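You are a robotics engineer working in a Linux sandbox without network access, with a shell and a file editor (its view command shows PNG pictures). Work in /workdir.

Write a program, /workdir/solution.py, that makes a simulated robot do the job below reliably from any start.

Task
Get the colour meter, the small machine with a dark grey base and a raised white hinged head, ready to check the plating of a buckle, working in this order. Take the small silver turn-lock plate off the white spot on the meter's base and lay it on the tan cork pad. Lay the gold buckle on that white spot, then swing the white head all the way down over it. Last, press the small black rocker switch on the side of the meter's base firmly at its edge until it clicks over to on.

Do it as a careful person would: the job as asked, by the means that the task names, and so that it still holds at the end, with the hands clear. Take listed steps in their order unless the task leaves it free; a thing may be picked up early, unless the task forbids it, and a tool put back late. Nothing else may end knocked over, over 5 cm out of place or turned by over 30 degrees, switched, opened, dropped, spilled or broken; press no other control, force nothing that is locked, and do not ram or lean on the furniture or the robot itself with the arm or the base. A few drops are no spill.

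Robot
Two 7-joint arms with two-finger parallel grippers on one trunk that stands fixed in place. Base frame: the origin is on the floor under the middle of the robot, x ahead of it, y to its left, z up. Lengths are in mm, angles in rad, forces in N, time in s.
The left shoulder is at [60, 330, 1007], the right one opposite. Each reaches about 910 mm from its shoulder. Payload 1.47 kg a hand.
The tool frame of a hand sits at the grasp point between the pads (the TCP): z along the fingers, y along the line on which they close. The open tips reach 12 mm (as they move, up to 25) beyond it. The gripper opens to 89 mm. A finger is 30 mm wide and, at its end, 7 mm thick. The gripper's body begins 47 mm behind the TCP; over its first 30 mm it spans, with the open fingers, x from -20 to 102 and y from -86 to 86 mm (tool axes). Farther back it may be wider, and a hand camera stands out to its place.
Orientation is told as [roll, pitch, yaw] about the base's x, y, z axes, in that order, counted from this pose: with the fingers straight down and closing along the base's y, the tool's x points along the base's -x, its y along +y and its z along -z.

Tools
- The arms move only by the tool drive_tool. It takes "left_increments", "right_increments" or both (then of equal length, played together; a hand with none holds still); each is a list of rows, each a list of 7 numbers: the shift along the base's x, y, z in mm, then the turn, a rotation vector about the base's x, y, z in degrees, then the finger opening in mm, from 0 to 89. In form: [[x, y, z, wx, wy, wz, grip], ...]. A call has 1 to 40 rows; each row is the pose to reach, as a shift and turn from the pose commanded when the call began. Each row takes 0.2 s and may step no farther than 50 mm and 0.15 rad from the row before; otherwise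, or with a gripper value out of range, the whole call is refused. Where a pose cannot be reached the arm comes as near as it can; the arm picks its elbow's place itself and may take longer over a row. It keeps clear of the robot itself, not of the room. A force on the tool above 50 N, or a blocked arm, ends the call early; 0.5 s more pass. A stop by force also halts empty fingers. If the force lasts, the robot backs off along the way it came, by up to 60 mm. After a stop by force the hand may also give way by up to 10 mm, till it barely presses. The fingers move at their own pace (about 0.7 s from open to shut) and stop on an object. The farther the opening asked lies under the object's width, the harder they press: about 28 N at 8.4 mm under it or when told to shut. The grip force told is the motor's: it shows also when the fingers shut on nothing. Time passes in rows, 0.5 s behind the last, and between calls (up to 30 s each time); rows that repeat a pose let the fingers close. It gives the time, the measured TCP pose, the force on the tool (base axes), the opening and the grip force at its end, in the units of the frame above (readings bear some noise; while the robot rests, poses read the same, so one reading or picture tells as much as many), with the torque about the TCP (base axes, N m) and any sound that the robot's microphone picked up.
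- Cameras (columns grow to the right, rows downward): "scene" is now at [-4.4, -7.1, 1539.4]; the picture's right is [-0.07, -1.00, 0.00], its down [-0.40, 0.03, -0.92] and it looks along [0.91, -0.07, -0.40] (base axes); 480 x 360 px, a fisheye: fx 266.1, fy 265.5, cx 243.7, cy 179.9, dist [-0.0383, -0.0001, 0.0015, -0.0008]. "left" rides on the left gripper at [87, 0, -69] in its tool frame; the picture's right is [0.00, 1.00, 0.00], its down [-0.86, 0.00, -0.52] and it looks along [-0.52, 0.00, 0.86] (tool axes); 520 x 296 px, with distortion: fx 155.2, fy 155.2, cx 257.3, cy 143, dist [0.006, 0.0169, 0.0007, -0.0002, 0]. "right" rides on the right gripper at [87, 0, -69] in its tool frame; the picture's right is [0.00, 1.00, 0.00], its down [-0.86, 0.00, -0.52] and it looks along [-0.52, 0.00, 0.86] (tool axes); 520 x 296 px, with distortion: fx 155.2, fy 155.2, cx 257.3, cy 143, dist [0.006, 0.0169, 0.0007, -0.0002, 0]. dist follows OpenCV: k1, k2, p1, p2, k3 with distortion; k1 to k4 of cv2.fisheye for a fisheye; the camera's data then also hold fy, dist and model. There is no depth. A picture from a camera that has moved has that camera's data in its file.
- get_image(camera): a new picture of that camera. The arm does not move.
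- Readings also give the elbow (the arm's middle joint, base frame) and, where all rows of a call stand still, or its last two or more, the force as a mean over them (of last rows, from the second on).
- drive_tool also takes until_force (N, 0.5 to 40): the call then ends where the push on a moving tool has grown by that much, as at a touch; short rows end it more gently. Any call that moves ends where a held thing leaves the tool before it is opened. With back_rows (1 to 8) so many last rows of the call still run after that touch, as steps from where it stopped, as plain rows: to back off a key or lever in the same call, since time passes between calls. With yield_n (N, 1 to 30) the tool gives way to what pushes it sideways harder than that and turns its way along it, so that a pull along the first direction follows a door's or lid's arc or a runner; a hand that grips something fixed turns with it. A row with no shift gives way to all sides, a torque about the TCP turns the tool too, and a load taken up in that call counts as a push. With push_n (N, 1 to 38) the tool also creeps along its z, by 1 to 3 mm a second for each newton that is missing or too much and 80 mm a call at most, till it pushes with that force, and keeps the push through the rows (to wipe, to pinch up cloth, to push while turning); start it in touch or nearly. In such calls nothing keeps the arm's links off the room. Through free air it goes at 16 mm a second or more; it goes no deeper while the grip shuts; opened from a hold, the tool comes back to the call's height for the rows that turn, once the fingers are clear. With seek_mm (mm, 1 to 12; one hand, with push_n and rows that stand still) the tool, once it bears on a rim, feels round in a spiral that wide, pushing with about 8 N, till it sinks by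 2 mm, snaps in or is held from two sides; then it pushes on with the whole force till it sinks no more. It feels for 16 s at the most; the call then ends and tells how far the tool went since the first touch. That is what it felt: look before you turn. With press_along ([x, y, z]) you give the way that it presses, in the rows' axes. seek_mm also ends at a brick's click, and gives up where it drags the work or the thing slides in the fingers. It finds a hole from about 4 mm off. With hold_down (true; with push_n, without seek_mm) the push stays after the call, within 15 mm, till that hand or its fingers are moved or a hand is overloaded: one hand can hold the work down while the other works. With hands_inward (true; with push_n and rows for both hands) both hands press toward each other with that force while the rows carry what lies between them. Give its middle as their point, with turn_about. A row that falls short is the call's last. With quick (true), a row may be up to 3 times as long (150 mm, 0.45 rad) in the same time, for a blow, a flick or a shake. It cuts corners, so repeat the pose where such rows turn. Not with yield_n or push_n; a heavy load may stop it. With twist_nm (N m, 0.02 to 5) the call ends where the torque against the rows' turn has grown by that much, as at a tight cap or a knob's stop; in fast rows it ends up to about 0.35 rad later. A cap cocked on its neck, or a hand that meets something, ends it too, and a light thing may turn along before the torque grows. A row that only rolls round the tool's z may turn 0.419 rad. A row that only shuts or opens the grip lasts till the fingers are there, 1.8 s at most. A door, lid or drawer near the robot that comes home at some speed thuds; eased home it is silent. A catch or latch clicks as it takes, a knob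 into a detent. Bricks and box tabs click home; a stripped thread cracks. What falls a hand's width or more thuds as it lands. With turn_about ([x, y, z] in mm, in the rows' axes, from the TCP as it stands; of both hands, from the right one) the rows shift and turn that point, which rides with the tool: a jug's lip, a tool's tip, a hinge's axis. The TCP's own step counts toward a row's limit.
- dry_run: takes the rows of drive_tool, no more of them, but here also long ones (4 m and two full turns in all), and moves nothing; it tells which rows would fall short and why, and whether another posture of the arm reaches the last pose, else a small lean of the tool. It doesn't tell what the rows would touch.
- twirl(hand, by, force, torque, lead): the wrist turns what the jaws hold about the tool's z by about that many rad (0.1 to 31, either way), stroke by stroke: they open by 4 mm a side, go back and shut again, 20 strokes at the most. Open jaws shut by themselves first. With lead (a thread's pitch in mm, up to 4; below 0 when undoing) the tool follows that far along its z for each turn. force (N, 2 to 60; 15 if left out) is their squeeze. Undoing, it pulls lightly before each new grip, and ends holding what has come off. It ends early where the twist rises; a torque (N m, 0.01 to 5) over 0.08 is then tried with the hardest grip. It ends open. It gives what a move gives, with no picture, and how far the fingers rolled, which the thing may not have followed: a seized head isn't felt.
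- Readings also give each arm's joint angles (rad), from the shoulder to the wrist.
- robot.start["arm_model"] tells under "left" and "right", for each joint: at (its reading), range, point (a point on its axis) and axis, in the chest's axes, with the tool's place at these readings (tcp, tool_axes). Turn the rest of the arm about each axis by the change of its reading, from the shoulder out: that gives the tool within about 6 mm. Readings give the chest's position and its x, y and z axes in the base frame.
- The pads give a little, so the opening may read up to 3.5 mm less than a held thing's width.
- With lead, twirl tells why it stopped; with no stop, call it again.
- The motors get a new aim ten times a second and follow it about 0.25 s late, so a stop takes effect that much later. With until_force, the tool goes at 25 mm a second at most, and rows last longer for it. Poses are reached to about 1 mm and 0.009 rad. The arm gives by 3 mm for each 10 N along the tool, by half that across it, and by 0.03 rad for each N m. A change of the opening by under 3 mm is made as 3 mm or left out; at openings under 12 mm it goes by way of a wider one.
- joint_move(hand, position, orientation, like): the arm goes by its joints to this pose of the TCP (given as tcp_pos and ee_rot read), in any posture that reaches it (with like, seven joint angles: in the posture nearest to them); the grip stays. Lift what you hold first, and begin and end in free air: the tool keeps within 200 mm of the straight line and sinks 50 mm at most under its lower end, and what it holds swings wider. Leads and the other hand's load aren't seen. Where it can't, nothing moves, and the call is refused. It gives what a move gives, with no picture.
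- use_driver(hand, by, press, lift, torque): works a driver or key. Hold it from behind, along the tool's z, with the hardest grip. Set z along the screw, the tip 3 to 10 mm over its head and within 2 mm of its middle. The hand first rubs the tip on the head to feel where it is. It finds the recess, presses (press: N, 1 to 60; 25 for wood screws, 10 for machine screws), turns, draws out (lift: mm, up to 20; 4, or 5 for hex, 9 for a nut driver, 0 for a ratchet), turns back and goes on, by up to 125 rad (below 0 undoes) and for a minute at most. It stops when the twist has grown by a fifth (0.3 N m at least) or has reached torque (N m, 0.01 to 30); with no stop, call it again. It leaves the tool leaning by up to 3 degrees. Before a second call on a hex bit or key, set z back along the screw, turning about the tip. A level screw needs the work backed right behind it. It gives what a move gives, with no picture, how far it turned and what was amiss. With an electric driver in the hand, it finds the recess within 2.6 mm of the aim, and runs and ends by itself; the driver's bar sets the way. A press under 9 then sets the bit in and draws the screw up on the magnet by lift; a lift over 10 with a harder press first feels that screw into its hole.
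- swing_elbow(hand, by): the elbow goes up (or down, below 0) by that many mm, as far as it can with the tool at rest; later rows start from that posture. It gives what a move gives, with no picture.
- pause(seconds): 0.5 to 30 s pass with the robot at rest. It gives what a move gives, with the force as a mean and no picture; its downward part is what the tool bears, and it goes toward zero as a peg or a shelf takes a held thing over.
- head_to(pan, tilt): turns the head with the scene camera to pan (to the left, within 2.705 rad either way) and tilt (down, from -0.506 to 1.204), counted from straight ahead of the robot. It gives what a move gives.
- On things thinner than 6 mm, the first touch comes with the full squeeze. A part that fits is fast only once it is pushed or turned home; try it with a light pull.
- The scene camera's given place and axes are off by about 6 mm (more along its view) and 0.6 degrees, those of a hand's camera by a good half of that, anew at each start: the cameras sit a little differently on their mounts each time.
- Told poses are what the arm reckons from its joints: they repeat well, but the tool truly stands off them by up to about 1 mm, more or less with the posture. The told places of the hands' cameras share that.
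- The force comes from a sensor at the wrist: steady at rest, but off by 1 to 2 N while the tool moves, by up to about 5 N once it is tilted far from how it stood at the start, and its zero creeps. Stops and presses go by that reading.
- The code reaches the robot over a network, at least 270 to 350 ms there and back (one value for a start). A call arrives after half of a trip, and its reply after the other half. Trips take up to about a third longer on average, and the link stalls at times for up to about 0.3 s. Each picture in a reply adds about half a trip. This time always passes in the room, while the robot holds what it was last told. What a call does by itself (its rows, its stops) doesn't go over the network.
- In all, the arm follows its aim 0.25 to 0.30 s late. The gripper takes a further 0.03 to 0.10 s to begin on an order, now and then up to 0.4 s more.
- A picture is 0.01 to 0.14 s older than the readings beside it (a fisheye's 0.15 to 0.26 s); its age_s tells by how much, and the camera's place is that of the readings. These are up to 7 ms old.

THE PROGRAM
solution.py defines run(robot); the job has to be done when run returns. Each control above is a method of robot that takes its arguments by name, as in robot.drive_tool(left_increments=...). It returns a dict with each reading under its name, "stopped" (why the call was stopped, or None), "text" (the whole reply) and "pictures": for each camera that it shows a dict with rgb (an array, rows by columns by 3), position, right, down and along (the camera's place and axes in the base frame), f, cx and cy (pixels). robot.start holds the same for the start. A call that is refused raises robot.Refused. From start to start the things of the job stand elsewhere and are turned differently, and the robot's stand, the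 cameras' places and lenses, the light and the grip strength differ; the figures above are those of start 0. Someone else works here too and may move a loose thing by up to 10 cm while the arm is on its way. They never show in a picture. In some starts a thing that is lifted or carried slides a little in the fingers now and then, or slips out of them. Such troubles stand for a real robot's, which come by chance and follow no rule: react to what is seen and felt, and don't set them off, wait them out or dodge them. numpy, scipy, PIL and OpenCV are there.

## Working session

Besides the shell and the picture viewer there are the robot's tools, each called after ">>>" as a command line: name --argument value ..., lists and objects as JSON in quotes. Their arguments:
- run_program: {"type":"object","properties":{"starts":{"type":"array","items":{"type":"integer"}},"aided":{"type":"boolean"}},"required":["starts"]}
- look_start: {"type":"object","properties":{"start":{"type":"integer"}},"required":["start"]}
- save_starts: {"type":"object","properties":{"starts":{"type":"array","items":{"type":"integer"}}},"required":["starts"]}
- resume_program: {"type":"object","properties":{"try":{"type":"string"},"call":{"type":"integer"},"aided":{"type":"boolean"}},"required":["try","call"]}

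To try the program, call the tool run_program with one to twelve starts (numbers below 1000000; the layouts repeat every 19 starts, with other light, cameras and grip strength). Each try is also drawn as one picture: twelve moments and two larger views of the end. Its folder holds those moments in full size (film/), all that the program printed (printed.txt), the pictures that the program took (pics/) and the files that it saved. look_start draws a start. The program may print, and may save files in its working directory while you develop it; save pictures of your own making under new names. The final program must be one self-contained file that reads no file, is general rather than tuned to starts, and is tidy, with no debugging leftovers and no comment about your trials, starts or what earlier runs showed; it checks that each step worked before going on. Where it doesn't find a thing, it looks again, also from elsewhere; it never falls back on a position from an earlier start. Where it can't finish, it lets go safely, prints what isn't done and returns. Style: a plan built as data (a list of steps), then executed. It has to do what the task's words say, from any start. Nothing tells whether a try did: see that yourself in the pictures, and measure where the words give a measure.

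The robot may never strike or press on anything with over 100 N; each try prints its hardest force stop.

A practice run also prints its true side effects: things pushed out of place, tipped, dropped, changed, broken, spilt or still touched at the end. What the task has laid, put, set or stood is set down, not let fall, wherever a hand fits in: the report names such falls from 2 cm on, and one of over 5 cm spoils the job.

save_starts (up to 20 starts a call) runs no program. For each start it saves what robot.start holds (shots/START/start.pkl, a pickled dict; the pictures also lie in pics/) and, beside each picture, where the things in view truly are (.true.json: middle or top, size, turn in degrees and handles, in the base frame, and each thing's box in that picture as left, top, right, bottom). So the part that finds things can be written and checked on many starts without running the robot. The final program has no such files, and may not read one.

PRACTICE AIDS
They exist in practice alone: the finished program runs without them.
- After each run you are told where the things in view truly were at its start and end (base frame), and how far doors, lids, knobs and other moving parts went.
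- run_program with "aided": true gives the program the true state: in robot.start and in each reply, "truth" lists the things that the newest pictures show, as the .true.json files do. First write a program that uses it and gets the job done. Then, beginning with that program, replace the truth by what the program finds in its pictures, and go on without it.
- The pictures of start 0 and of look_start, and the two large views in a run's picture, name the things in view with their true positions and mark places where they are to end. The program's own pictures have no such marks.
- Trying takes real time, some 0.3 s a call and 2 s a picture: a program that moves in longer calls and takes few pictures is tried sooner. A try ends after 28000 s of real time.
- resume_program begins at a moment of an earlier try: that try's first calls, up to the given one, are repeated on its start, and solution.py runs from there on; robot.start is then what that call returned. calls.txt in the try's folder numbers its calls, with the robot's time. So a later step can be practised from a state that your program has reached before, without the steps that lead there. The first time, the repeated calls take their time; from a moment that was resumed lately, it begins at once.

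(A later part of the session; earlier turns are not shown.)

```bash
cd /workdir; cat src/b_hand.py src/c_eyes.py
```

```text
# ---------------------------------------------------------------- the arms

class Chain:
    """An arm's kinematics, to tell beforehand whether it can follow a path."""
    JOINT_MARGIN = 0.1
    STRAIGHTEST_ELBOW = 0.35

    def __init__(self, start, side):
        model = start["arm_model"][side]
        self.zero = np.array(model["at"])
        self.low, self.high = np.array(model["range"]).T
        self.low[3] = self.STRAIGHTEST_ELBOW
        chest, origin = np.array(start["chest axes"]), np.array(start["chest position"])
        self.points = np.array(model["point"]) @ chest + origin
        self.axes = np.array(model["axis"]) @ chest
        self.tcp = np.array(model["tcp"]) @ chest + origin
        self.tool = (np.array(model["tool_axes"]) @ chest).T

    def forward(self, joints):
        """The tool's place and axes, and each joint's point and axis."""
        spin, shift, points, axes = np.eye(3), np.zeros(3), [], []
        for point, axis, angle in zip(self.points, self.axes, np.degrees(joints - self.zero)):
            points.append(spin @ point + shift)
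            axes.append(spin @ axis)
            spin = spin @ turn(axis, angle)
            shift = points[-1] - spin @ point
        return spin @ self.tcp + shift, spin @ self.tool, np.array(points), np.array(axes)

    def follow(self, joints, path):
        """The joint angles after a path of short steps, or None if the arm cannot follow it."""
        for pose in path:
            for _ in range(8):
                tcp, tool, points, axes = self.forward(joints)
                miss = np.r_[(pose.at - tcp) / 300, np.cross(tool.T, pose.axes.T).sum(0) / 2]
                if np.linalg.norm(miss) < 0.004:
                    break
                jacobian = np.vstack([np.cross(axes, tcp - points).T / 300, axes.T])
                joints = joints + jacobian.T @ np.linalg.solve(jacobian @ jacobian.T + 1e-3 * np.eye(6), miss)
            else:
                return None
            if np.minimum(joints - self.low, self.high - joints).min() < self.JOINT_MARGIN:
                return None
        return joints


@dataclass(frozen=True)
class Hold:
    """What a hand holds, at which opening, and where that is in the tool's frame."""
    kind: Kind
    width: float
    offset: np.ndarray


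class Hand:
    """One arm with its gripper and camera."""
    # Ready postures in front of the bench: the outward azimuth of the fingers, and joint angles
    # like the wanted ones. The last joint cannot pass through a half turn, hence one on each side.
    POSTURES = [(25, (0.0, -0.6, 0.0, 2.1, -0.1, 1.1, -2.7)),
                (-25, (0.0, -0.6, 0.0, 2.1, 0.1, 1.1, 2.7))]
    PARKED_JOINTS = (-0.2, -0.75, -0.2, 2.07, -0.25, 1.67, -2.5)
    MAX_ROWS = 40

    def __init__(self, link, side):
        self.link, self.side = link, side
        self.outward = 1 if side == "left" else -1
        self.chain = Chain(link.reading, side)
        self.opening = self.read("width")
        self.holding = None
        self.parked = False
        self.postures = [self.ready_posture(*posture) for posture in self.POSTURES]

    def ready_posture(self, azimuth, like):
        pose = Pose(np.array([380, self.outward * 330, 1180.0]), attitude(self.outward * azimuth, 30), 60)
        seed = Pose(*self.chain.forward(np.array(like))[:2], 60)
        return pose, self.chain.follow(np.array(like), subdivide(seed, [pose], 30))

    def read(self, name):
        return np.array(self.link.reading[f"{self.side}_{name}"])

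    @property
    def pose(self):
        axes = Rotation.from_euler("xyz", self.read("ee_rot")).as_matrix() @ FINGERS_DOWN
        return Pose(self.read("tcp_pos"), axes, self.opening)

    def drive(self, poses, step=25, **options):
        """Moves in straight lines through the poses; tells whether nothing stopped the hand."""
        path = subdivide(self.pose, poses, step)
        self.parked = False
        for first in range(0, len(path), self.MAX_ROWS):
            here, part = self.pose, path[first:first + self.MAX_ROWS]
            rows = [[*map(float, (*(p.at - here.at), *p.turn_from(here), p.opening))] for p in part]
            self.opening = part[-1].opening
            if self.link.call("drive_tool", **{f"{self.side}_increments": rows}, **options)["stopped"]:
                return False
        return np.linalg.norm(self.pose.at - path[-1].at) < 8

    def feel(self, pose, force, step=2):
        """Moves slowly toward a pose; tells whether it touched something on the way."""
        self.drive([pose], step, until_force=force)
        return bool(self.link.reading["stopped"])

    def grip(self, opening):
        """Opens or shuts the fingers; gives the opening that they come to."""
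        pose = self.pose.opened(opening)
        self.drive([pose, pose])
        return float(self.read("width"))

    def take_posture(self, pose, joints):
        """Goes by the joints, through free air."""
        orientation = Rotation.from_matrix(pose.axes @ FINGERS_DOWN).as_euler("xyz")
        self.parked = False
        self.link.call("joint_move", hand=self.side, position=pose.at.tolist(),
                       orientation=orientation.tolist(), like=[float(j) for j in joints])

    def park(self):
        """Takes the hand out of the scene camera's view of the bench."""
        if not self.parked:
            pose = Pose(np.array([280, self.outward * 500, 1180.0]), attitude(self.outward * 60, 10), 60)
            self.take_posture(pose, self.PARKED_JOINTS)
            self.parked = True


class Link:
    """The line to the robot: keeps its newest readings and what it has heard."""

    def __init__(self, robot):
        self.robot, self.reading, self.heard = robot, robot.start, []

    def call(self, name, **arguments):
        reply = getattr(self.robot, name)(**arguments)
        self.reading = {**self.reading, **reply}
        if reply.get("heard"):
            self.heard.append(str(reply["heard"]))
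        return reply

    def picture(self, camera):
        return self.call("get_image", camera=camera)["pictures"][camera]


# ---------------------------------------------------------------- pictures

def corners(low, high):
    return np.array(list(product(*zip(low, high))), float)


def ramp(values, low, high):
    return np.clip((values - low) / (high - low), 0, 1)


class Picture:
    """A camera's picture, with maps of its edges and of the colours that matter."""

    def __init__(self, shot, eye_shift=0.0):
        self.shot = shot
        self.eye = np.array(shot["position"]) + eye_shift
        self.axes = np.array([shot["right"], shot["down"], shot["along"]])
        rgb = shot["rgb"].astype(np.float32)
        red, green, blue = np.log(rgb + 8).transpose(2, 0, 1)
        self.colour = np.dstack([green, red - green, green - blue])
        self.maps = {"edges": self.edge_map(rgb), "black": ramp(green, 4.3, 3.7)}

    @staticmethod
    def edge_map(rgb):
        """Each pixel's edge as a vector: twice its normal's angle, and a strength below 1."""
        rgb = cv2.GaussianBlur(rgb, (0, 0), 0.6)
        du, dv = (cv2.Scharr(rgb, -1, *order) / 32 for order in ((1, 0), (0, 1)))
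        tensor = np.dstack([(du * du - dv * dv).mean(2), (2 * du * dv).mean(2), (du * du + dv * dv).mean(2)])
        tensor = cv2.GaussianBlur(tensor, (0, 0), 0.6)
        contrast = np.sqrt(tensor[..., 2:]) + 1e-3
        return tensor[..., :2] / (contrast * (contrast + 8))

    def map_colours(self, wood):
        """Maps the colours by how they differ from the bench's wood, which cancels the light's cast."""
        light, red, yellow = (cv2.GaussianBlur(self.colour, (0, 0), 0.6) - wood.astype(np.float32)).transpose(2, 0, 1)
        grey = ramp(red + yellow, -0.1, -0.3)
        self.maps.update(
            grey=grey * ramp(light, 0.5, 0.3),
            white=grey * ramp(light, 0.1, 0.4),
            gold=ramp(yellow - red, 0.05, 0.35) * ramp(yellow, -0.05, 0.1),
            cork=ramp(yellow - red, 0.05, 0.15) * ramp(yellow, -0.03, 0.04) * ramp(red, 0.16, 0.06),
            shine=np.clip(3 * (light - cv2.medianBlur(light.copy(), 5)), -1, 1))

    def blank(self, points, radius):
        """Leaves out of all maps what is hidden behind the points."""
        mask = np.zeros(self.colour.shape[:2], np.uint8)
        depths = (points - self.eye) @ self.axes[2]
        for pixel, depth in zip(self.pixels(points[depths > 25]), depths[depths > 25]):
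            cv2.circle(mask, tuple(pixel.astype(int).tolist()), int(radius * self.shot["f"] / depth) + 1, 1, -1)
        for image in (self.colour, *self.maps.values()):
            image[mask > 0] = np.nan

    def pixels(self, points):
        shot, k = self.shot, self.shot["dist"]
        x, y, z = np.moveaxis((points - self.eye) @ self.axes.T, -1, 0)
        if shot["model"] == "fisheye":
            radius = np.hypot(x, y) + 1e-9
            angle = np.arctan2(radius, z)
            scale = angle * np.polyval([*k[3::-1], 1], angle ** 2) / radius
            u, v = x * scale, y * scale
        else:
            x, y = x / np.maximum(z, 1e-3), y / np.maximum(z, 1e-3)
            square = x * x + y * y
            scale = np.polyval([k[4], k[1], k[0], 1], np.minimum(square, 5))
            u = x * scale + 2 * k[2] * x * y + k[3] * (square + 2 * x * x)
            v = y * scale + 2 * k[3] * x * y + k[2] * (square + 2 * y * y)
        return np.stack([shot["f"] * u + shot["cx"], shot["fy"] * v + shot["cy"]], -1)

    def sample(self, image, points):
        """An image's values where points show in it; not a number for points out of view."""
        pixels = np.clip(self.pixels(points), -9, 9999).astype(np.float32).reshape(-1, 2)
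        rows = np.resize(pixels, (len(pixels) // 64 + 1, 64, 2))
        values = cv2.remap(image, rows, None, cv2.INTER_LINEAR, borderValue=(np.nan,) * 4)
        return values.reshape(-1, *image.shape[2:])[:len(pixels)].reshape(points.shape[:-1] + image.shape[2:])

    def shows(self, points):
        return np.isfinite(self.sample(self.colour, points)[:, 0])

    def shadow(self, points, height):
        """Where the lines of sight through points meet a level."""
        rays = points - self.eye
        return self.eye + rays * (height - self.eye[2]) / rays[..., 2:]


class BenchMap:
    """The bench top from above: its outline, and what else stands on it."""
    CELL = 5
    SIZE = (220, 380)

    def __init__(self, picture, height):
        self.picture = picture
        self.corner = np.array([250.0, -950.0, height])
        colour = cv2.blur(np.nan_to_num(picture.sample(picture.colour, self.points())), (3, 3))
        self.wood = np.median(colour[colour[..., 1:].sum(-1) > 0.15], axis=0)
        for _ in range(3):
            self.bare = (np.abs(colour - self.wood) < (0.5, 0.11, 0.11)).all(-1)
            self.wood = np.median(colour[self.bare], axis=0)
        solid = cv2.morphologyEx(self.bare.astype(np.uint8), cv2.MORPH_OPEN, np.ones((5, 5)))
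        _, labels, stats, _ = cv2.connectedComponentsWithStats(solid)
        top = labels == 1 + np.argmax(stats[1:, cv2.CC_STAT_AREA])
        self.top = cv2.fillConvexPoly(np.zeros(self.SIZE, np.uint8), cv2.convexHull(cv2.findNonZero(top.astype(np.uint8))), 1)
        self.edge = self.signed_distance(1 - self.top)
        self.clutter = None

    def move(self, shift):
        self.corner = self.corner + shift

    def points(self):
        return self.corner + self.CELL * np.dstack([*np.indices(self.SIZE), np.zeros(self.SIZE)])

    def points_on_top(self, every):
        return self.points()[::every, ::every][self.top[::every, ::every] > 0]

    def signed_distance(self, mask):
        return self.CELL * (cv2.distanceTransform(1 - mask, cv2.DIST_L2, 5) - cv2.distanceTransform(mask, cv2.DIST_L2, 5))

    def cells(self, points):
        return np.clip(np.rint((points - self.corner)[..., :2] / self.CELL), 0, np.subtract(self.SIZE, 1)).astype(np.int32)

    def mark_clutter(self, known):
        """Takes for clutter all on the top that is neither wood nor within the known bodies."""
        explained = np.zeros(self.SIZE, np.uint8)
        for body in known:
            outline = cv2.convexHull(self.cells(self.picture.shadow(body, self.corner[2]))[:, ::-1].copy())
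            cv2.fillConvexPoly(explained, outline, 1)
        mask = self.top & ~self.bare & (1 - cv2.dilate(explained, np.ones((7, 7))))
        self.clutter = self.signed_distance(cv2.morphologyEx(mask, cv2.MORPH_OPEN, np.ones((9, 9))))

    def from_clutter(self, points):
        return self.clutter[tuple(np.moveaxis(self.cells(points), -1, 0))]

    def from_edge(self, points):
        return self.edge[tuple(np.moveaxis(self.cells(points), -1, 0))]
```

```bash
cd /workdir; cat src/c_find.py
```

```text
# ---------------------------------------------------------------- patterns

@dataclass(frozen=True)
class Cue:
    """Points of a thing at which one of a picture's maps should be strong (or weak, by the weight)."""
    map: str
    weight: float
    points: np.ndarray
    directions: np.ndarray = None

    def placed(self, place):
        directions = None if self.directions is None else self.directions @ turn(Z, place.yaw).T
        return replace(self, points=place.to_world(self.points), directions=directions)


def along(line, spacing):
    """Evenly spaced points on a line of straight pieces, and its direction at each."""
    line = np.asarray(line, float)
    pieces = np.diff(line, axis=0)
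    run = np.r_[0, np.cumsum(np.linalg.norm(pieces, axis=1))]
    count = max(int(run[-1] / spacing), 2)
    stations = (np.arange(count) + 0.5) * run[-1] / count
    piece = np.searchsorted(run, stations) - 1
    directions = pieces[piece] / np.diff(run)[piece, None]
    return line[piece] + directions * (stations - run[piece])[:, None], directions


def edge_cue(weight, lines, spacing):
    return Cue("edges", weight, *map(np.vstack, zip(*(along(line, spacing) for line in lines))))


def rectangle(length, width, z, x=0):
    return np.array([(x + a * length / 2, b * width / 2, z) for a, b in ((1, 1), (-1, 1), (-1, -1), (1, -1), (1, 1))])


def circle(radius):
    return np.array([SPOT_MIDDLE + radius * heading(a) for a in range(0, 361, 10)])


def outline(body, eye):
    """The closed line round a convex body as seen from the eye."""
    rays = body - eye
    ahead = rays.mean(0) / np.linalg.norm(rays.mean(0))
    side = np.cross(ahead, Z)
    flat = np.c_[rays @ side, rays @ np.cross(ahead, side)] / (rays @ ahead)[:, None]
    hull = cv2.convexHull(1000 * flat.astype(np.float32), returnPoints=False).ravel()
    return body[np.r_[hull, hull[0]]]


def beside(line, eye, offset, spacing):
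    """Points that show just outside an outline, or inside it for an offset below zero."""
    points, directions = along(line, spacing)
    normals = np.cross(directions, points - eye)
    normals /= np.linalg.norm(normals, axis=1)[:, None]
    return points + offset * normals * np.sign(np.sum(normals * (points - points.mean(0))))


def rounded(box, radius):
    """Points on a box with rounded edges."""
    ball = shell((-1, -1, -1), (1, 1, 1), 0.5)
    ball = radius * ball / np.linalg.norm(ball, axis=1)[:, None]
    return (corners(np.add(box[0], radius), np.subtract(box[1], radius))[:, None] + ball).reshape(-1, 3)


def blur_margin(eye):
    """An offset wide enough to clear a picture's blur, at the eye's distance."""
    return 2 + np.linalg.norm(eye) / 130


def meter_pattern(eye, head_angle):
    """The cues of the meter's base, pillar, label and spot that the head leaves in sight."""
    base, margin = outline(rounded(BASE, BASE_ROUNDING), eye), blur_margin(eye)
    label = [(BASE[0][0] - 0.5, y, z - 12.5) for y, z, _ in rectangle(50, 21, 0)]
    pillar = [(PILLAR[0][0], y, z) for y, z in ((-38, 35), (-38, 0), (38, 0), (38, 35))]
    cues = [edge_cue(0.35, [base], 8), edge_cue(0.15, [circle(SPOT_RADIUS)], 5),
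            edge_cue(0.15, [label], 5), edge_cue(0.15, [pillar], 6),
            Cue("grey", 0.3, beside(base, eye, -margin, 10)), Cue("grey", -0.3, beside(base, eye, margin, 10)),
            Cue("white", 0.1, circle(SPOT_RADIUS - 6)), Cue("white", -0.1, circle(SPOT_RADIUS + 14))]
    seen = []
    for cue in cues:
        rays = np.linspace(cue.points, eye, 40)[2:]
        in_head = (rays - HINGE) @ turn(Y, head_angle)
        free = np.minimum(box_distance(in_head, *HEAD), box_distance(rays, *PILLAR)).min(0) > 0
        if free.sum() > 3:
            seen.append(Cue(cue.map, cue.weight, cue.points[free], None if cue.directions is None else cue.directions[free]))
    return seen


def head_pattern(eye, angle):
    """The cues of the white head and its black handle, raised by an angle."""
    body = on_head(corners(*HEAD), angle)
    line = outline(body, eye)
    bar = on_head([HANDLE_BAR + y * Y for y in (-22, 22)], angle)
    return [edge_cue(0.4, [line], 10), Cue("white", 0.3, beside(line, eye, -8, 10)),
            Cue("black", 0.3, along(bar, 4)[0])]


def pad_pattern(eye):
    line, margin = outline(corners(*PAD.box()), eye), blur_margin(eye)
    return [edge_cue(0.3, [line], 12), Cue("cork", 0.4, beside(line, eye, -margin, 12)),
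            Cue("cork", 0.3, along(rectangle(70, 40, PAD.height), 20)[0]),
            Cue("cork", -0.7, beside(line, eye, margin, 12))]


def buckle_pattern(eye):
    frame = rectangle(BUCKLE.length - 4, BUCKLE.width - 4, BUCKLE.height / 2)
    line = outline(rounded(BUCKLE.box(), 2.4), eye)
    holes = np.array(list(product((-10, 0, 10), (-7, 7), [BUCKLE.height / 2])))
    return [edge_cue(0.3, [line], 6), Cue("gold", 1.0, along(frame, 5)[0]), Cue("gold", -0.3, holes),
            Cue("gold", -1.0, beside(line, eye, blur_margin(eye), 6))]


def plate_pattern(eye):
    rim = rectangle(PLATE.length - 1, PLATE.width - 1, 2)
    sides = [rim[i:i + 2] for i in range(4)]
    near = [side for side in sides if side.mean(0)[:2] @ (eye - side.mean(0))[:2] > 0.3 * np.hypot(*eye[:2]) * np.hypot(*side.mean(0)[:2])]
    knob = outline(corners(*KNOB), eye)
    crest = [(x, 0, PLATE.height - 0.7) for x in (KNOB[0][0], KNOB[1][0])]
    around = outline(corners(*PLATE.box()), eye)
    return [edge_cue(0.8, sides, 4.5), edge_cue(0.5, [knob], 4),
            Cue("shine", 0.25, edge_cue(0, near or sides, 4).points + 0.5 * Z), Cue("shine", 0.25, along(crest, 4)[0]),
            Cue("edges", -0.3, beside(around, eye, blur_margin(eye) + 2, 8), along(around, 8)[1])]


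def finger_pattern(pose):
    """The cues of the two finger tips' outlines, in the base frame."""
    half, tip = pose.opening / 2 + 1.1, tip_reach(pose.opening) - 1.5
    line = np.array([(-15, 0, -34), (-15, 0, 0), (15, 0, 0), (15, 5.7, 0), (15, 5.7, -11), (15, 8, -12), (15, 8, -32)])
    lines = [((line + (0, half, tip)) * (1, side, 1)) @ pose.axes.T + pose.at for side in (-1, 1)]
    inside = [(np.array([(x, half + y, tip - z) for x, y in ((15, 3), (0, 0)) for z in (5, 15, 25)]) * (1, side, 1))
              @ pose.axes.T + pose.at for side in (-1, 1)]
    ends = [line[2:4] for line in lines]
    return [edge_cue(0.8, lines, 2), edge_cue(0.2, ends, 1), Cue("black", 0.3, np.vstack(inside))]


def agreement(picture, cues, shifts):
    """How well a picture bears out the cues, for each of several shifts of them."""
    total = np.zeros(len(shifts))
    for cue in cues:
        points = cue.points + shifts[:, None]
        values = picture.sample(picture.maps[cue.map], points)
        if cue.directions is not None:
            u, v = np.moveaxis(picture.pixels(points + cue.directions) - picture.pixels(points), -1, 0)
            values = (values[..., 0] * (v * v - u * u) - values[..., 1] * 2 * u * v) / (u * u + v * v + 1e-9)
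        in_view = np.isfinite(values).sum(1)
        total += cue.weight * np.nansum(values, 1) / np.maximum(in_view, 0.75 * len(cue.points))
    return total


def climb(merit, steps):
    """The nearest peak of a function of small changes, and its height."""
    simplex = np.vstack([np.zeros(len(steps)), np.eye(len(steps))])
    peak = minimize(lambda change: -merit(change * steps), simplex[0], method="Nelder-Mead",
                    options=dict(initial_simplex=simplex, xatol=0.05, fatol=1e-3))
    return peak.x * steps, -peak.fun


def search(picture, pattern, points, yaws, count=3):
    """The places, among all the points and yaws, that fit a pattern best and lie apart."""
    scores = np.zeros((len(yaws), len(points)))
    tiles = np.unique(points[:, :2] // 150, axis=0, return_inverse=True)[1].ravel()
    for (row, yaw), tile in product(enumerate(yaws), np.unique(tiles)):
        middle = Place(points[tiles == tile].mean(0), yaw)
        cues = [cue.placed(middle) for cue in pattern(middle.to_local(picture.eye))]
        scores[row, tiles == tile] = agreement(picture, cues, points[tiles == tile] - middle.at)
    places = []
    for _ in range(count):
        row, column = np.unravel_index(np.argmax(scores), scores.shape)
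        places.append(Place(points[column], yaws[row]))
        alike = np.abs(wrap(np.subtract(yaws, yaws[row]), 180)) < 40
        scores[np.ix_(alike, np.linalg.norm(points - points[column], axis=1) < 15)] = -np.inf
    return places


def refine(picture, pattern, place, free_height=False):
    """The place near a given one that fits a pattern best, and how well it fits."""
    for size in (2.0, 1.0):
        cues, sight = pattern(place.to_local(picture.eye)), place.at - picture.eye
        ways = np.array([X, Y, sight / np.linalg.norm(sight) * 2 * free_height])

        def changed(change):
            return Place(place.at + change[:3] @ ways, place.yaw + change[3])

        change, score = climb(lambda change: agreement(picture, [cue.placed(changed(change)) for cue in cues], np.zeros((1, 3)))[0],
                              size * np.array([1, 1, 1, 1 if free_height else 3]))
        place = changed(change)
    return place, score


def best_fit(picture, pattern, points, yaws, free_height=False):
    if not len(points):
        return None, -np.inf
    return max((refine(picture, pattern, place, free_height) for place in search(picture, pattern, points, yaws)),
               key=lambda fit: fit[1])


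def disc(middle, radius, spacing):
    ticks = np.arange(-(radius // spacing), radius // spacing + 1) * spacing
    return middle + np.array([(x, y, 0) for x, y in product(ticks, ticks) if np.hypot(x, y) <= radius])


# ---------------------------------------------------------------- seeing

class Eyes:
    """Takes pictures and keeps the workplace up to date with what they show."""
    PATTERNS = {PLATE: plate_pattern, BUCKLE: buckle_pattern, PAD: pad_pattern}
    SURE = {PLATE: 0.6, BUCKLE: 0.45, PAD: 0.55}
    SURE_FROM_AFAR = {BUCKLE: 0.25, PAD: 0.6}
    SURE_OF_METER_FROM_AFAR = 0.45
    SURE_OF_METER = 0.55
    SURE_OF_FINGERS = 0.7

    def __init__(self, link, workplace):
        self.link, self.workplace = link, workplace
        self.mount_errors = {}
        self.rough = set()    # what is known from the scene camera only

    def survey(self):
        """Notes roughly what the scene camera shows; gives the things seen, or None without the meter."""
        workplace, picture = self.workplace, Picture(self.link.picture("scene"))
        bench_map = BenchMap(picture, workplace.bench_height if workplace.meter else USUAL_BENCH_HEIGHT)
        picture.map_colours(bench_map.wood)
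        points = bench_map.points_on_top(2) + BASE_HEIGHT * Z
        points = points[picture.sample(picture.maps["grey"], points + 60 * X) > 0.3]
        meter, score = best_fit(picture, self.meter_pattern, points, np.arange(-60, 61, 12))
        if score < self.SURE_OF_METER_FROM_AFAR:
            return None
        workplace.meter, workplace.bench_map, self.rough = meter, bench_map, {METER}
        head = on_head(np.vstack([corners(*HEAD), corners(*HANDLE)]), workplace.head_angle)
        known = [meter.to_world(corners(*BASE)), meter.to_world(np.vstack([corners(*PILLAR), head]))]
        if self.spot(picture, PAD, "cork", bench_map.points_on_top(2)):
            known.append(workplace.things[PAD].to_world(corners(*PAD.box())))
        bench_map.mark_clutter(known)
        points = bench_map.points_on_top(1)
        self.spot(picture, BUCKLE, "gold", points[bench_map.from_clutter(points) > 12])
        return self.rough

    def spot(self, picture, kind, colour, points):
        points = self.workplace.support(points, kind)
        points = points[picture.sample(cv2.dilate(picture.maps[colour], np.ones((5, 5))), points) > 0.3]
        place, score = best_fit(picture, self.PATTERNS[kind], points, np.arange(0, 180, 15))
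        if score > self.SURE_FROM_AFAR[kind]:
            self.workplace.things[kind] = place
            self.rough.add(kind)
        return kind in self.rough

    def meter_pattern(self, eye):
        return meter_pattern(eye, self.workplace.head_angle)

    def take(self, hand):
        """A picture of a hand's camera, set right by where the fingers show in it, without the fingers."""
        shot, pose = self.link.picture(hand.side), hand.pose.opened(float(hand.read("width")))
        if hand.side not in self.mount_errors and pose.opening > 50:
            self.find_mount_error(hand.side, Picture(shot), pose)
        picture = Picture(shot, pose.axes @ self.mount_errors.get(hand.side, np.zeros(3)))
        picture.map_colours(self.wood_in(picture))
        fingers, rest = gripper_shape(round(pose.opening))
        picture.blank(np.vstack([fingers * (0.7, 1, 0.8), rest]) @ pose.axes.T + pose.at, 6)
        return picture

    def find_mount_error(self, side, picture, pose):
        cues = finger_pattern(pose)
        shifts = np.array(list(product(np.arange(-9, 9.1, 1.5), repeat=3)))
        rough = shifts[np.argmax(agreement(picture, cues, shifts))]
        change, score = climb(lambda change: agreement(picture, cues, (rough + change)[None])[0], np.ones(3))
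        if score > self.SURE_OF_FINGERS:
            self.mount_errors[side] = -(rough + change) @ pose.axes

    def wood_in(self, picture):
        """The colour of the bare bench top near the camera."""
        bench_map = self.workplace.bench_map
        points = bench_map.points_on_top(3)
        colours = picture.sample(picture.colour, points)
        brown = (np.abs(colours[:, 1:] - bench_map.wood[1:]) < 0.15).all(1) & (colours[:, 0] > 4)
        nearest = np.argsort(np.linalg.norm(points[brown] - picture.eye, axis=1))[:400]
        return np.median(colours[brown][nearest], axis=0) if brown.any() else bench_map.wood

    def see_meter(self, hand):
        """Tells whether a hand's camera shows the meter, and notes its place."""
        picture, workplace = self.take(hand), self.workplace
        for radius, yaws in ((27, [0]), (130, np.arange(-30, 31, 10))):
            meter, score = best_fit(picture, self.meter_pattern, disc(workplace.meter.at, radius, 4.5),
                                    workplace.meter.yaw + np.array(yaws), free_height=True)
            if score > self.SURE_OF_METER:
                self.note_meter(meter)
                return True
        return False

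    def note_meter(self, meter):
        """Heights go by the meter's, and what was seen from afar is off by as much as the meter was."""
        workplace = self.workplace
        shift = meter.at - workplace.meter.at
        for kind, place in workplace.things.items():
            workplace.things[kind] = replace(place, at=place.at + (shift if kind in self.rough else shift * Z))
        if METER in self.rough:
            workplace.bench_map.move(shift)
        workplace.meter, self.rough = meter, set()

    def see(self, hand, kind, near=None):
        """Tells whether a hand's camera shows a thing near a point or its last place, and notes where."""
        workplace = self.workplace
        if near is None and kind not in workplace.things:
            return False
        picture = self.take(hand)
        near = workplace.things[kind].at if near is None else near
        points = workplace.support(disc(near, 135, 8 if kind is PAD else 3), kind)
        in_range = np.linalg.norm(points - picture.eye, axis=1) < 420
        points = points[in_range & (workplace.bench_map.from_edge(points) > -15) & picture.shows(points)]
        place, score = best_fit(picture, self.PATTERNS[kind], points, np.arange(0, 180, 15))
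        if score > self.SURE[kind]:
            workplace.things[kind] = place
        return score > self.SURE[kind]

    def see_head(self, hand):
        """Notes by how much the head is raised."""
        picture, meter = self.take(hand), self.workplace.meter
        angles = np.arange(0, 66, 0.5)
        scores = [agreement(picture, [cue.placed(meter) for cue in head_pattern(meter.to_local(picture.eye), angle)],
                            np.zeros((1, 3)))[0] for angle in angles]
        self.workplace.head_angle = angles[np.argmax(scores)]
```

```bash
cd /workdir; cat src/d_plan.py
```

```text
# ---------------------------------------------------------------- planning moves

@dataclass(frozen=True)
class Move:
    """A way to a working pose, found free and within reach."""
    hand: Hand
    posture: tuple    # the ready posture to set out from, or None to go on from where the hand is
    way: list         # the poses to pass, in free air
    pose: Pose        # the working pose
    joints: np.ndarray


class Planner:
    """Chooses among possible poses those that an arm can reach with the most room to spare."""
    ROOMY = np.array([14, 25])     # gaps to the known things and to clutter that are ample
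    TIGHTEST = 3
    TILTS = (35, 38, 41, 31, 26)
    CARRY_HEIGHT = 12              # above the meter's base
    HOVERS = ((20, 38), (30, 22), (35, 10))
    STAND_OFFS = ((70, 75), (100, 35), (25, 110))

    def __init__(self, workplace):
        self.workplace = workplace

    def gaps(self, pose, ignore=None):
        return np.minimum(self.workplace.clearance(pose, ignore), self.ROOMY)

    def ranked(self, options, ignore=None):
        """Sorts (pose, penalty) options, best first, and leaves out those that do not fit."""
        rated = [(self.gaps(pose, ignore), penalty, pose) for pose, penalty in options]
        rated.sort(key=lambda r: r[1] - r[0] @ (1, 0.3))
        return [pose for gaps, _, pose in rated if gaps[0] >= self.TIGHTEST]

    def passage(self, hand, joints, start, poses, ignore=None):
        """The joint angles after a way that is nowhere much tighter than at its ends, or None."""
        path = subdivide(start, poses, 20, 8)
        joints = hand.chain.follow(joints, path)
        if joints is None:
            return None
        least = np.minimum(self.gaps(start, ignore), self.gaps(poses[-1], ignore)) - (2, 5)
        least[0] = min(least[0], 8)
        return joints if all((self.gaps(pose, ignore) >= least).all() for pose in path) else None

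    def moves(self, hands, poses, ways, ignore=None):
        """Yields a move for each of the poses that can be reached by one of its ways."""
        for hand in hands:
            starts = [(posture, *posture) for posture in hand.postures]
            if not hand.parked:
                starts.insert(0, (None, hand.pose, hand.read("joint angles")))
            for pose in poses:
                able = [s for s in starts if hand.chain.follow(s[2], subdivide(s[1], [pose], 60, 20)) is not None]
                for (posture, start, joints), way in product(able, ways(pose)):
                    joints = self.passage(hand, joints, start, [*way, pose], ignore)
                    if joints is not None:
                        yield Move(hand, posture, way, pose, joints)
                        break

    def ways_in(self, pose):
        """Ways that end hovering just short of a pose."""
        return [[*lead, pose.backed(*hover)] for hover in self.HOVERS
                for lead in [[]] + [[pose.backed(*off)] for off in self.STAND_OFFS]]

    def way_back(self, hand):
        """The roomiest way from a working pose to one from which the place can be seen."""
        here = hand.pose
        ways = [[here.backed(*hover), here.backed(*off)] for off, hover in product(self.STAND_OFFS, self.HOVERS)]
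        return max(ways, key=lambda way: min(8, *(self.gaps(pose)[0] for pose in subdivide(here, way, 20)[1:])))

    def way_out(self, hand):
        """A way from where the hand is to one of its ready poses."""
        here, joints = hand.pose, hand.read("joint angles")
        for off, (ready, _) in product(((0, 0), *self.STAND_OFFS), hand.postures):
            way = [here.backed(*off), ready.opened(here.opening)]
            if self.passage(hand, joints, here, way) is not None:
                return way
        return [here.backed(*self.STAND_OFFS[1]), here.backed(160, 100)]

    def view(self, hands, point, swing):
        """A move that shows a point to a hand's camera, by choice from the given side."""
        yaw, options = self.workplace.meter.yaw, []
        for azimuth, tilt, off in product(range(-60, 61, 15), (35, 45), ((45, 75), (110, 90), (180, 110))):
            pose = tips_on(point, attitude(yaw + azimuth, tilt), 60).backed(*off)
            if self.workplace.in_sight(pose.at + pose.axes @ (87, 0, -69), point):
                options.append((pose, 0.05 * abs(azimuth - swing) + 0.2 * tilt + 0.05 * off[0]))
        ways = lambda pose: [[]] + [[pose.backed(*off)] for off in self.STAND_OFFS]
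        return next(self.moves(hands, self.ranked(options), ways), None)

    def grasp(self, hands, kind, targets):
        """A move that puts the open fingers round a thing, from which it can be taken to a target."""
        place, yaw = self.workplace.things[kind], self.workplace.meter.yaw
        now, options = hands[0].pose, []
        for quarter, skew, tilt, short, play in product(range(4), (0, -7, 7, -14, 14), self.TILTS, (0, 7), (18, 11)):
            azimuth = place.yaw + 90 * quarter + skew
            if abs(wrap(azimuth - yaw)) < 100:
                span = kind.length if quarter % 2 else kind.width
                pose = tips_on(place.at - short * heading(azimuth), attitude(azimuth, tilt), span + play)
                options.append((pose, 0.25 * abs(skew) + 0.1 * abs(tilt - 35) + 0.5 * short - 0.5 * play
                                + 0.02 * np.linalg.norm(pose.turn_from(now))))
        for move in islice(self.moves(hands, self.ranked(options, kind), self.ways_in, kind), 12):
            if self.carry(move.hand, move.joints, move.pose, kind, place.at, targets):
                return move
        return None

    def carry(self, hand, joints, start, kind, origin, targets):
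        """The way on which a held thing, now at origin, comes to rest on one of the targets."""
        meter = self.workplace.meter
        grip = origin - start.at
        cruise = meter.at[2] + self.CARRY_HEIGHT

        def held_at(point, swing):
            return Pose(point - turn(Z, swing) @ grip, turn(Z, swing) @ start.axes, start.opening)

        azimuth = np.degrees(np.arctan2(start.axes[1, 2], start.axes[0, 2]))
        options = [(held_at(target, wrap(meter.yaw + end - azimuth)), 3 * rank + 0.03 * abs(end))
                   for (rank, target), end in product(enumerate(targets), range(-70, 71, 10))]
        for end in self.ranked(options, kind):
            if hand.chain.follow(joints, subdivide(start, [end], 60, 20)) is None:
                continue
            swing = end.turn_from(start)[2]
            target = end.at + turn(Z, swing) @ grip
            for line in self.carry_lines(origin, target):
                line[:, 2] = cruise
                run = np.r_[0, np.cumsum(np.linalg.norm(np.diff(line, axis=0), axis=1))] + 1e-6
                way = [held_at(point, swing * part) for point, part in zip(line, run / run[-1])] + [end]
                if self.passage(hand, joints, start, way, kind) is not None:
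                    return way
        return None

    def carry_lines(self, origin, target):
        """Lines over the bench between two points, straight or round the front of the meter's head."""
        meter = self.workplace.meter
        a, b = meter.to_local(origin), meter.to_local(target)
        lines = [[a, b]]
        for front in (-25, -50):
            ahead_a, ahead_b = ((min(p[0], front), p[1], 0) for p in (a, b))
            lines += [[a, ahead_a, b], [a, ahead_b, b], [a, ahead_a, ahead_b, b], [a - 12 * X, ahead_a, ahead_b, b]]
        for wide in (-190, 190):
            if max(a[1] * wide, b[1] * wide) > abs(wide) * BASE[1][1]:
                lines.append([a, (-40, wide, 0), b])
        return [meter.to_world(line) for line in lines]

    def drag(self, hands, kind):
        """A move that sets the shut finger tips on a thing in a tight place, and the pull from there."""
        workplace = self.workplace
        place, meter = workplace.things[kind], workplace.meter
        if place.at[2] > meter.at[2] - 5:
            pull = meter.to_world((5, 0, 0)) - place.at
        else:
            ring = np.array([place.at + 50 * heading(a) for a in range(0, 360, 30)])
            room = np.minimum(workplace.distance(ring + 60 * Z, kind), workplace.clutter_distance(ring))
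            walls = box_distance(meter.to_local(ring), *BASE)
            pull = ring[np.argmax(np.min([room + 0.1 * walls, walls, workplace.bench_map.from_edge(ring)], 0))] - place.at
        pull = pull * (1, 1, 0)
        options = []
        for azimuth, tilt, roll in product(range(-60, 61, 10), (35, 50, 60, 65, 70), (0, -45, 45, -90, 90)):
            point = place.at + kind.height * Z + 2 * heading(meter.yaw + azimuth)
            options.append((tips_on(point, attitude(meter.yaw + azimuth, tilt, roll), 0), 0.01 * abs(azimuth)))
        for move in self.moves(hands, self.ranked(options, kind), self.ways_in, kind):
            if self.passage(move.hand, move.joints, move.pose, [move.pose.shifted(pull)], kind) is not None:
                return move, pull
        return None, pull

    def head_arc(self, axes, angles):
        """The poses that keep the head's handle bar between the finger tips."""
        bars = self.workplace.meter.to_world([on_head(HANDLE_BAR, angle) for angle in angles])
        return [Pose(bar - 12 * axes[:, 2], axes, 14) for bar in bars]

    def head_grasp(self, hands):
        workplace = self.workplace
        angles = np.linspace(workplace.head_angle, -3, 8)
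        for hand, tilt, roll in product(hands, (55, 65, 45), (-90, 90)):
            arc = self.head_arc(attitude(workplace.meter.yaw, tilt, roll * hand.outward), angles)
            ways = lambda pose: [[pose.shifted(-back * pose.axes[:, 2]) for back in backs] for backs in ((45,), (110, 45))]
            for move in self.moves([hand], [arc[0].opened(40)], ways, HANDLE):
                if hand.chain.follow(move.joints, subdivide(arc[0], arc[1:], 20)) is not None:
                    return move
        return None

    def rocker_press(self, hands):
        """A move that brings a corner of the shut finger tips to the rocker's raised edge."""
        meter, options = self.workplace.meter, []
        inward = meter.to_world(Y) - meter.at
        for azimuth, tilt in product((45, 35, 55, 25, 65), (45, 38, 52, 30)):
            axes = attitude(meter.yaw + azimuth, tilt, 90)
            corner = max(tip_corners(0) @ axes.T, key=lambda c: c @ inward)
            pose = Pose(meter.to_world(ROCKER_EDGE) - corner - 10 * inward, axes, 0)
            options.append((pose, 0.2 * abs(azimuth - 45) + 0.2 * abs(tilt - 45)))
        ways = lambda pose: [[pose.shifted(up * Z - out * inward), pose.shifted(25 * Z - 10 * inward)]
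                             for out, up in ((10, 25), (40, 70), (90, 90))]
        return next(self.moves(hands, self.ranked(options), ways), None), inward
```

```bash
cd /workdir; cat src/e_job.py; cat dev/aided.py dev/trace.py
```

```text
# ---------------------------------------------------------------- doing the job

class Job:
    TRIES = 8
    HEAD_VIEWS = ((0, 0.6), (0.45, 0.6), (-0.45, 0.6), (0, 0.9))
    TOUCH = 3
    ON_SPOT = 6        # the buckle's middle lies this near to the spot's
    ON_PAD = 22        # the plate's middle lies this far inside the pad's edge

    def __init__(self, robot):
        self.link = Link(robot)
        self.hands = [Hand(self.link, side) for side in ("left", "right")]
        self.workplace = Workplace()
        self.planner = Planner(self.workplace)
        self.eyes = Eyes(self.link, self.workplace)
        self.active = None

    # -- getting about

    def hands_for(self, *points):
        """Both hands, the one on the points' side of the meter first."""
        side = sum(self.workplace.meter.to_local(point)[1] for point in points)
        return sorted(self.hands, key=lambda hand: -side * hand.outward - 100 * (hand is self.active))

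    def withdraw(self):
        if self.active:
            self.active.drive(self.planner.way_out(self.active))
            self.active = None

    def set_out(self, move):
        """Takes a move's way up to its last pose in free air; tells whether the hand got there."""
        if move.posture or move.hand is not self.active:
            self.withdraw()
        if move.posture:
            move.hand.take_posture(*move.posture)
        self.active = move.hand
        return not move.way or move.hand.drive(move.way)

    def back_off(self):
        hand = self.active
        hand.drive(self.planner.way_back(hand))

    def clear_hands(self):
        self.withdraw()
        for hand in self.hands:
            hand.park()

    # -- finding things

    def survey(self, *kinds):
        """Looks over the bench with the scene camera, turning the head while something is missing."""
        self.clear_hands()
        missing = set(kinds)
        for pan, tilt in self.HEAD_VIEWS:
            self.link.call("head_to", pan=pan, tilt=tilt)
            if self.eyes.survey():
                missing -= self.eyes.spot_from_afar(missing)
                if not missing:
                    break
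        if self.workplace.meter is None:
            raise Unfinished("the colour meter was not found")

    def go_and_view(self, hands, point, swing=0):
        move = self.planner.view(hands, point, swing)
        return bool(move) and self.set_out(move) and move.hand.drive([move.pose])

    def view_meter(self, hands, part=(0, 0, 0)):
        for swing in (0, 30, -30):
            point = self.workplace.meter.to_world(part)
            if self.go_and_view(hands, point, swing) and self.eyes.see_meter(self.active):
                return
            if swing:
                self.survey()
        raise Unfinished("the colour meter was not seen from near by")

    def find(self, kind, hands):
        """Finds a thing with a hand's camera: where it was last, else all round the meter."""
        workplace = self.workplace
        if self.active and self.eyes.see(self.active, kind):
            return
        for _ in range(2):
            known = [workplace.things[kind].at] if kind in workplace.things else []
            around = [workplace.support(workplace.meter.to_world((0, y, 0))) for y in (0, 200, -200, 400, -400)]
            views = [(hands, *view) for view in product(known, (0, 45, -45))]
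            for order, point, swing in views + [(self.hands_for(point), point, 0) for point in around]:
                if self.go_and_view(order, point, swing) and self.eyes.see(self.active, kind, point):
                    return
            self.survey(kind)
        raise Unfinished(f"the {kind.name} was not found")

    # -- moving a thing

    def targets(self, goal):
        """Where a thing may be laid, best first."""
        if goal is not PAD:
            return [self.workplace.meter.at]
        pad = self.workplace.things[PAD]
        points = pad.to_world([(0, 0, PAD.height), *product((-28, 28), (-13, 13), [PAD.height])])
        return [points[0], *sorted(points[1:], key=np.linalg.norm)[:2]]

    def lies_on(self, kind, goal):
        place = self.workplace.things[kind]
        if goal is PAD:
            return self.workplace.margin_on_pad(place.at) > self.ON_PAD
        return place.apart(self.workplace.meter) < self.ON_SPOT

    def lay(self, kind, goal):
        """Lays a thing on the pad or on the spot, taking it up anew till it is seen there."""
        workplace = self.workplace
        hands = self.hands_for(*(workplace.things.get(thing, workplace.meter).at for thing in (kind, goal)))
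        self.view_meter(hands)
        if goal is PAD:
            self.find(PAD, hands)
        for _ in range(self.TRIES):
            self.find(kind, hands)
            if self.lies_on(kind, goal):
                return
            hands = self.hands_for(workplace.things[kind].at, self.targets(goal)[0])
            move = self.hover_over(kind, lambda: self.planner.grasp(hands, kind, self.targets(goal)))
            if move is None:
                self.drag_free(kind, hands)
            elif self.take(move, kind) and self.carry(move.hand, kind, goal):
                self.set_down(move.hand, kind)
            if self.active:
                self.back_off()
        self.find(kind, hands)
        if not self.lies_on(kind, goal):
            raise Unfinished(f"the {kind.name} could not be laid in its place")

    def hover_over(self, kind, plan):
        """Follows a thing till the hand hovers just short of it; gives the move, or None if none fits."""
        for _ in range(self.TRIES):
            move, before = plan(), self.workplace.things[kind]
            if move is None:
                return None
            if not (self.set_out(move) and self.eyes.see(move.hand, kind)):
                self.back_off()
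                self.find(kind, [move.hand])
                continue
            now = self.workplace.things[kind]
            if now.apart(before) < 2.5 and abs(wrap(now.yaw - before.yaw, 180)) < 7:
                return replace(move, pose=move.pose.shifted(now.at - before.at))
        raise Unfinished(f"the hand could not be brought to the {kind.name}")

    def take(self, move, kind):
        """Sets the finger tips down beside a thing and grips it; tells whether it is held."""
        hand, pose = move.hand, move.pose
        hand.drive([pose.shifted(9 * Z)], until_force=self.TOUCH)
        if self.link.reading["stopped"] or not hand.feel(pose.shifted(-9 * Z), self.TOUCH):
            return False
        higher = hand.pose.at[2] - pose.at[2] - 1
        hand.drive([hand.pose.shifted(0.8 * Z)])
        width = hand.grip(0)
        if not any(-3.5 < width - span < 5 for span in (kind.length, kind.width)):
            hand.grip(pose.opening)
            return False
        self.eyes.correct_height(higher)
        offset = hand.pose.axes.T @ (self.workplace.things[kind].at - hand.pose.at)
        hand.holding = Hold(kind, width, offset * (1, 0, 1))
        return True

    def still_held(self, hand):
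        """Tells whether the fingers hold their thing, and notes where it is or was last."""
        hold, pose = hand.holding, hand.pose
        point = self.workplace.support(pose.at + pose.axes @ hold.offset)
        self.workplace.things[hold.kind] = replace(self.workplace.things[hold.kind], at=point)
        if hand.read("width") < hold.width / 2:
            hand.holding = None
        return hand.holding is not None

    def carry(self, hand, kind, goal):
        """Carries the held thing low till it hangs over its goal, looking for the goal on arrival."""
        for _ in range(self.TRIES):
            targets, start = self.targets(goal), hand.pose.opened(hand.holding.width)
            origin = start.at + start.axes @ hand.holding.offset
            way = self.planner.carry(hand, hand.read("joint angles"), start, kind, origin, targets)
            if way is None:
                break
            arrived = hand.drive([pose.opened(0) for pose in way[:-1]], 20)
            if not self.still_held(hand):
                return False
            self.eyes.see(hand, PAD) if goal is PAD else self.eyes.see_meter(hand)
            if arrived and np.linalg.norm(self.targets(goal)[0] - targets[0]) < (10 if goal is PAD else 3):
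                break
        return True

    def set_down(self, hand, kind):
        """Lowers the held thing till it rests, and lets go."""
        self.still_held(hand)
        hold, pose = hand.holding, hand.pose
        if hold:
            drop = (pose.at + pose.axes @ hold.offset - self.workplace.things[kind].at)[2]
            hand.feel(pose.shifted(-(drop + 12) * Z), self.TOUCH)
            hand.drive([hand.pose.shifted(0.5 * Z)])
            hand.grip(hold.width + 14)
            hand.holding = None

    def drag_free(self, kind, hands):
        """Draws a thing out of a place where the open fingers do not fit round it."""
        move = self.hover_over(kind, lambda: self.planner.drag(hands, kind)[0])
        if move is None:
            raise Unfinished(f"the {kind.name} lies where no hand can take it")
        hand, pull = move.hand, self.planner.drag(hands, kind)[1]
        hand.drive([move.pose.shifted(5 * Z)], until_force=self.TOUCH)
        if not self.link.reading["stopped"]:
            hand.feel(move.pose.shifted(-6 * Z), 4, 1)
        hand.drive([hand.pose.shifted(pull)], 4)
        hand.drive([hand.pose.backed(6, 8)])
        self.workplace.things[kind] = replace(self.workplace.things[kind], at=move.pose.at + pull)

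    # -- working the meter

    def lower_head(self):
        """Takes the head's handle loosely between the fingers and leads it down till it rests."""
        workplace, planner = self.workplace, self.planner
        hands = self.hands_for(workplace.meter.at)
        for _ in range(3):
            move = planner.head_grasp(hands)
            if move is None:
                raise Unfinished("the head's handle is out of reach")
            hand, axes = move.hand, move.pose.axes
            if self.set_out(move) and not hand.feel(move.pose, 5, 5):
                hand.grip(14)
                hand.drive(planner.head_arc(axes, np.linspace(workplace.head_angle, 12, 12)), 8, until_force=12)
                if not self.link.reading["stopped"]:
                    hand.drive(planner.head_arc(axes, (8, 4, 0, -4)), 2, until_force=4)
                hand.grip(40)
            hand.drive([hand.pose.shifted(-60 * axes[:, 2])])
            self.eyes.see_head(hand)
            if workplace.head_angle < 6:
                return
        raise Unfinished("the head is not all the way down")

    def switch_on(self):
        """Presses the rocker's raised edge till it clicks, but not so hard that the meter slides."""
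        hands = self.hands_for(self.workplace.meter.to_world(-200 * Y))
        for force in (4.5, 5.5, 7, 10):
            self.view_meter(hands[:1], ROCKER_EDGE - 25 * Y)
            move, inward = self.planner.rocker_press(hands[:1])
            if move is None:
                raise Unfinished("the rocker switch is out of reach")
            hand = move.hand
            if self.set_out(move) and not hand.feel(move.pose, self.TOUCH, 5):
                self.link.heard.clear()
                hand.feel(move.pose.shifted(20 * inward), force, 1)
                hand.drive([move.pose])
            clicked = any("click" in sound for sound in self.link.heard)
            hand.drive(move.way[::-1])
            if clicked:
                return
        raise Unfinished("the rocker switch did not click")

    def let_go(self):
        """Sets down whatever is held and takes the hands away."""
        for hand in self.hands:
            if hand.holding:
                self.set_down(hand, hand.holding.kind)
                self.back_off()
        self.clear_hands()


PLAN = [
    ("find the meter, the pad and the buckle", Job.survey, (PAD, BUCKLE)),
    ("lay the turn-lock plate on the cork pad", Job.lay, (PLATE, PAD)),
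    ("lay the buckle on the white spot", Job.lay, (BUCKLE, SPOT)),
    ("swing the head down over the buckle", Job.lower_head, ()),
    ("press the rocker switch on", Job.switch_on, ()),
    ("take the hands clear", Job.clear_hands, ()),
]


def run(robot):
    job = Job(robot)
    for index, (description, step, arguments) in enumerate(PLAN):
        try:
            step(job, *arguments)
        except (Unfinished, robot.Refused) as trouble:
            print(f"Stopped: {trouble}. Not done: " + "; ".join(entry[0] for entry in PLAN[index:]) + ".")
            job.let_go()
            return
        print(f"Done: {description}.")


import pickle, time
def print(*a): open('log.txt', 'a').write(' '.join(map(str, a)) + '\n')
class Eyes:
    def __init__(self, link, workplace):
        self.link, self.workplace, self.n = link, workplace, 0
    def shoot(self, camera, tag):
        r = self.link.call("get_image", camera=camera); self.n += 1
        self.pic = r['pictures'][camera]
        self.T = {t['name']: t for t in r['truth']}
        pickle.dump({'pic': self.pic, 'truth': r['truth'], 'state': {k: v for k, v in self.link.reading.items() if k not in ('pictures', 'arm_model', 'truth')}}, open(f'{self.n:02d}_{tag}.pkl', 'wb'))
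        if 'colour meter stage' in self.T: self.workplace.meter = Place(np.array(self.T['colour meter stage']['top']), wrap(self.T['colour meter stage']['yaw'] - 180))
    def put(self, kind):
        t = self.T.get(kind.name)
        if not t: print('  not in view', kind.name); return False
        p = Place(np.array([*t['centre'][:2], t['foot_top_z'][0]]), t['yaw'])
        old = self.workplace.things.get(kind)
        if old is None or old.apart(p) > 1.5 or t['tilt']: print(f"  [{self.n}] t={self.link.reading['time']}", kind.name, 'rel', self.workplace.meter.to_local(p.at).round(), t['yaw'], 'tilt', t['tilt'], 'moved', None if old is None else (p.at - old.at).round())
        self.workplace.things[kind] = p
        return True
    def survey(self):
        self.shoot('scene', 'scene'); w = self.workplace
        w.bench_map = BenchMap(Picture(self.pic), 1000)
        for k in (PLATE, PAD, BUCKLE): self.put(k)
        w.bench_map.mark_clutter([w.meter.to_world(corners(*BASE)), w.meter.to_world(np.vstack([corners(*PILLAR), on_head(corners(*HEAD), 64.5), on_head(corners(*HANDLE), 64.5)])), w.things[PAD].to_world(corners(*PAD.box()))])
        return True
    def spot_from_afar(self, kinds): return set(kinds)
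    def see_meter(self, hand):
        self.shoot(hand.side, 'meter'); self.held(hand); return True
    def held(self, hand):
        if hand.holding and hand.holding.kind.name in self.T:
            t = self.T[hand.holding.kind.name]; p = hand.pose
            print('  in hand', (np.array([*t['centre'][:2], t['foot_top_z'][0]]) - p.at - p.axes @ hand.holding.offset).round(1), 'tilt', t['tilt'], 'w', hand.read('width'))
    def see(self, hand, kind, near=None):
        self.shoot(hand.side, kind.name.split()[-1]); self.held(hand); return self.put(kind)
    def correct_height(self, miss): print('  felt', round(miss, 1))
    def see_head(self, hand):
        self.shoot(hand.side, 'head'); self.workplace.head_angle = self.T['colour meter head']['now']; print('  head', self.workplace.head_angle)


_call = Link.call
def _traced(self, name, **a):
    r = _call(self, name, **a)
    if name != 'get_image':
        side = a.get('hand') or ('left' if 'left_increments' in a else 'right')
        extra = ' REACH' if 'out of reach' in r['text'] else ''
        rows = a.get(side + '_increments')
        open('trace.txt', 'a').write(f"{r['time']:.1f} {name} {side} n={len(rows) if rows else ''} uf={a.get('until_force','')} p={r[side+'_tcp_pos']} r={r[side+'_ee_rot']} F={r[side+'_ft_force']} w={r[side+'_width']} q={r[side+'_joint angles']} {r.get('heard') or ''} {r['stopped'] or ''}{extra}\n")
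        if extra or r.get('heard') or (r['stopped'] and 'as much as was asked' not in r['stopped']): print('  !!', r['time'], name, side, r['stopped'], r.get('heard'), extra)
    return r
Link.call = _traced
def _wrap(cls, name, show):
    f = getattr(cls, name)
    def g(self, *a, **k):
        import time
        t = time.process_time(); r = f(self, *a, **k); print('  ', name, show(self, r, *a), f'{time.process_time()-t:.1f}s'); return r
    setattr(cls, name, g)
def _mv(s, m, *a):
    if m is None: return 'NONE'
    z = m.pose.axes[:, 2]
    return f"{m.hand.side} {'' if m.posture is None else 'posture%+.0f' % m.posture[1][6]} az {np.degrees(np.arctan2(z[1], z[0])):.0f} tilt {np.degrees(np.arccos(-z[2])):.0f} w {m.pose.opening:.0f} way {len(m.way)} gaps {s.gaps(m.pose, a[1] if len(a) > 1 and isinstance(a[1], Kind) else None).round()}"
_wrap(Planner, 'grasp', _mv); _wrap(Planner, 'drag', lambda s, r, *a: _mv(s, r[0], *a))
```

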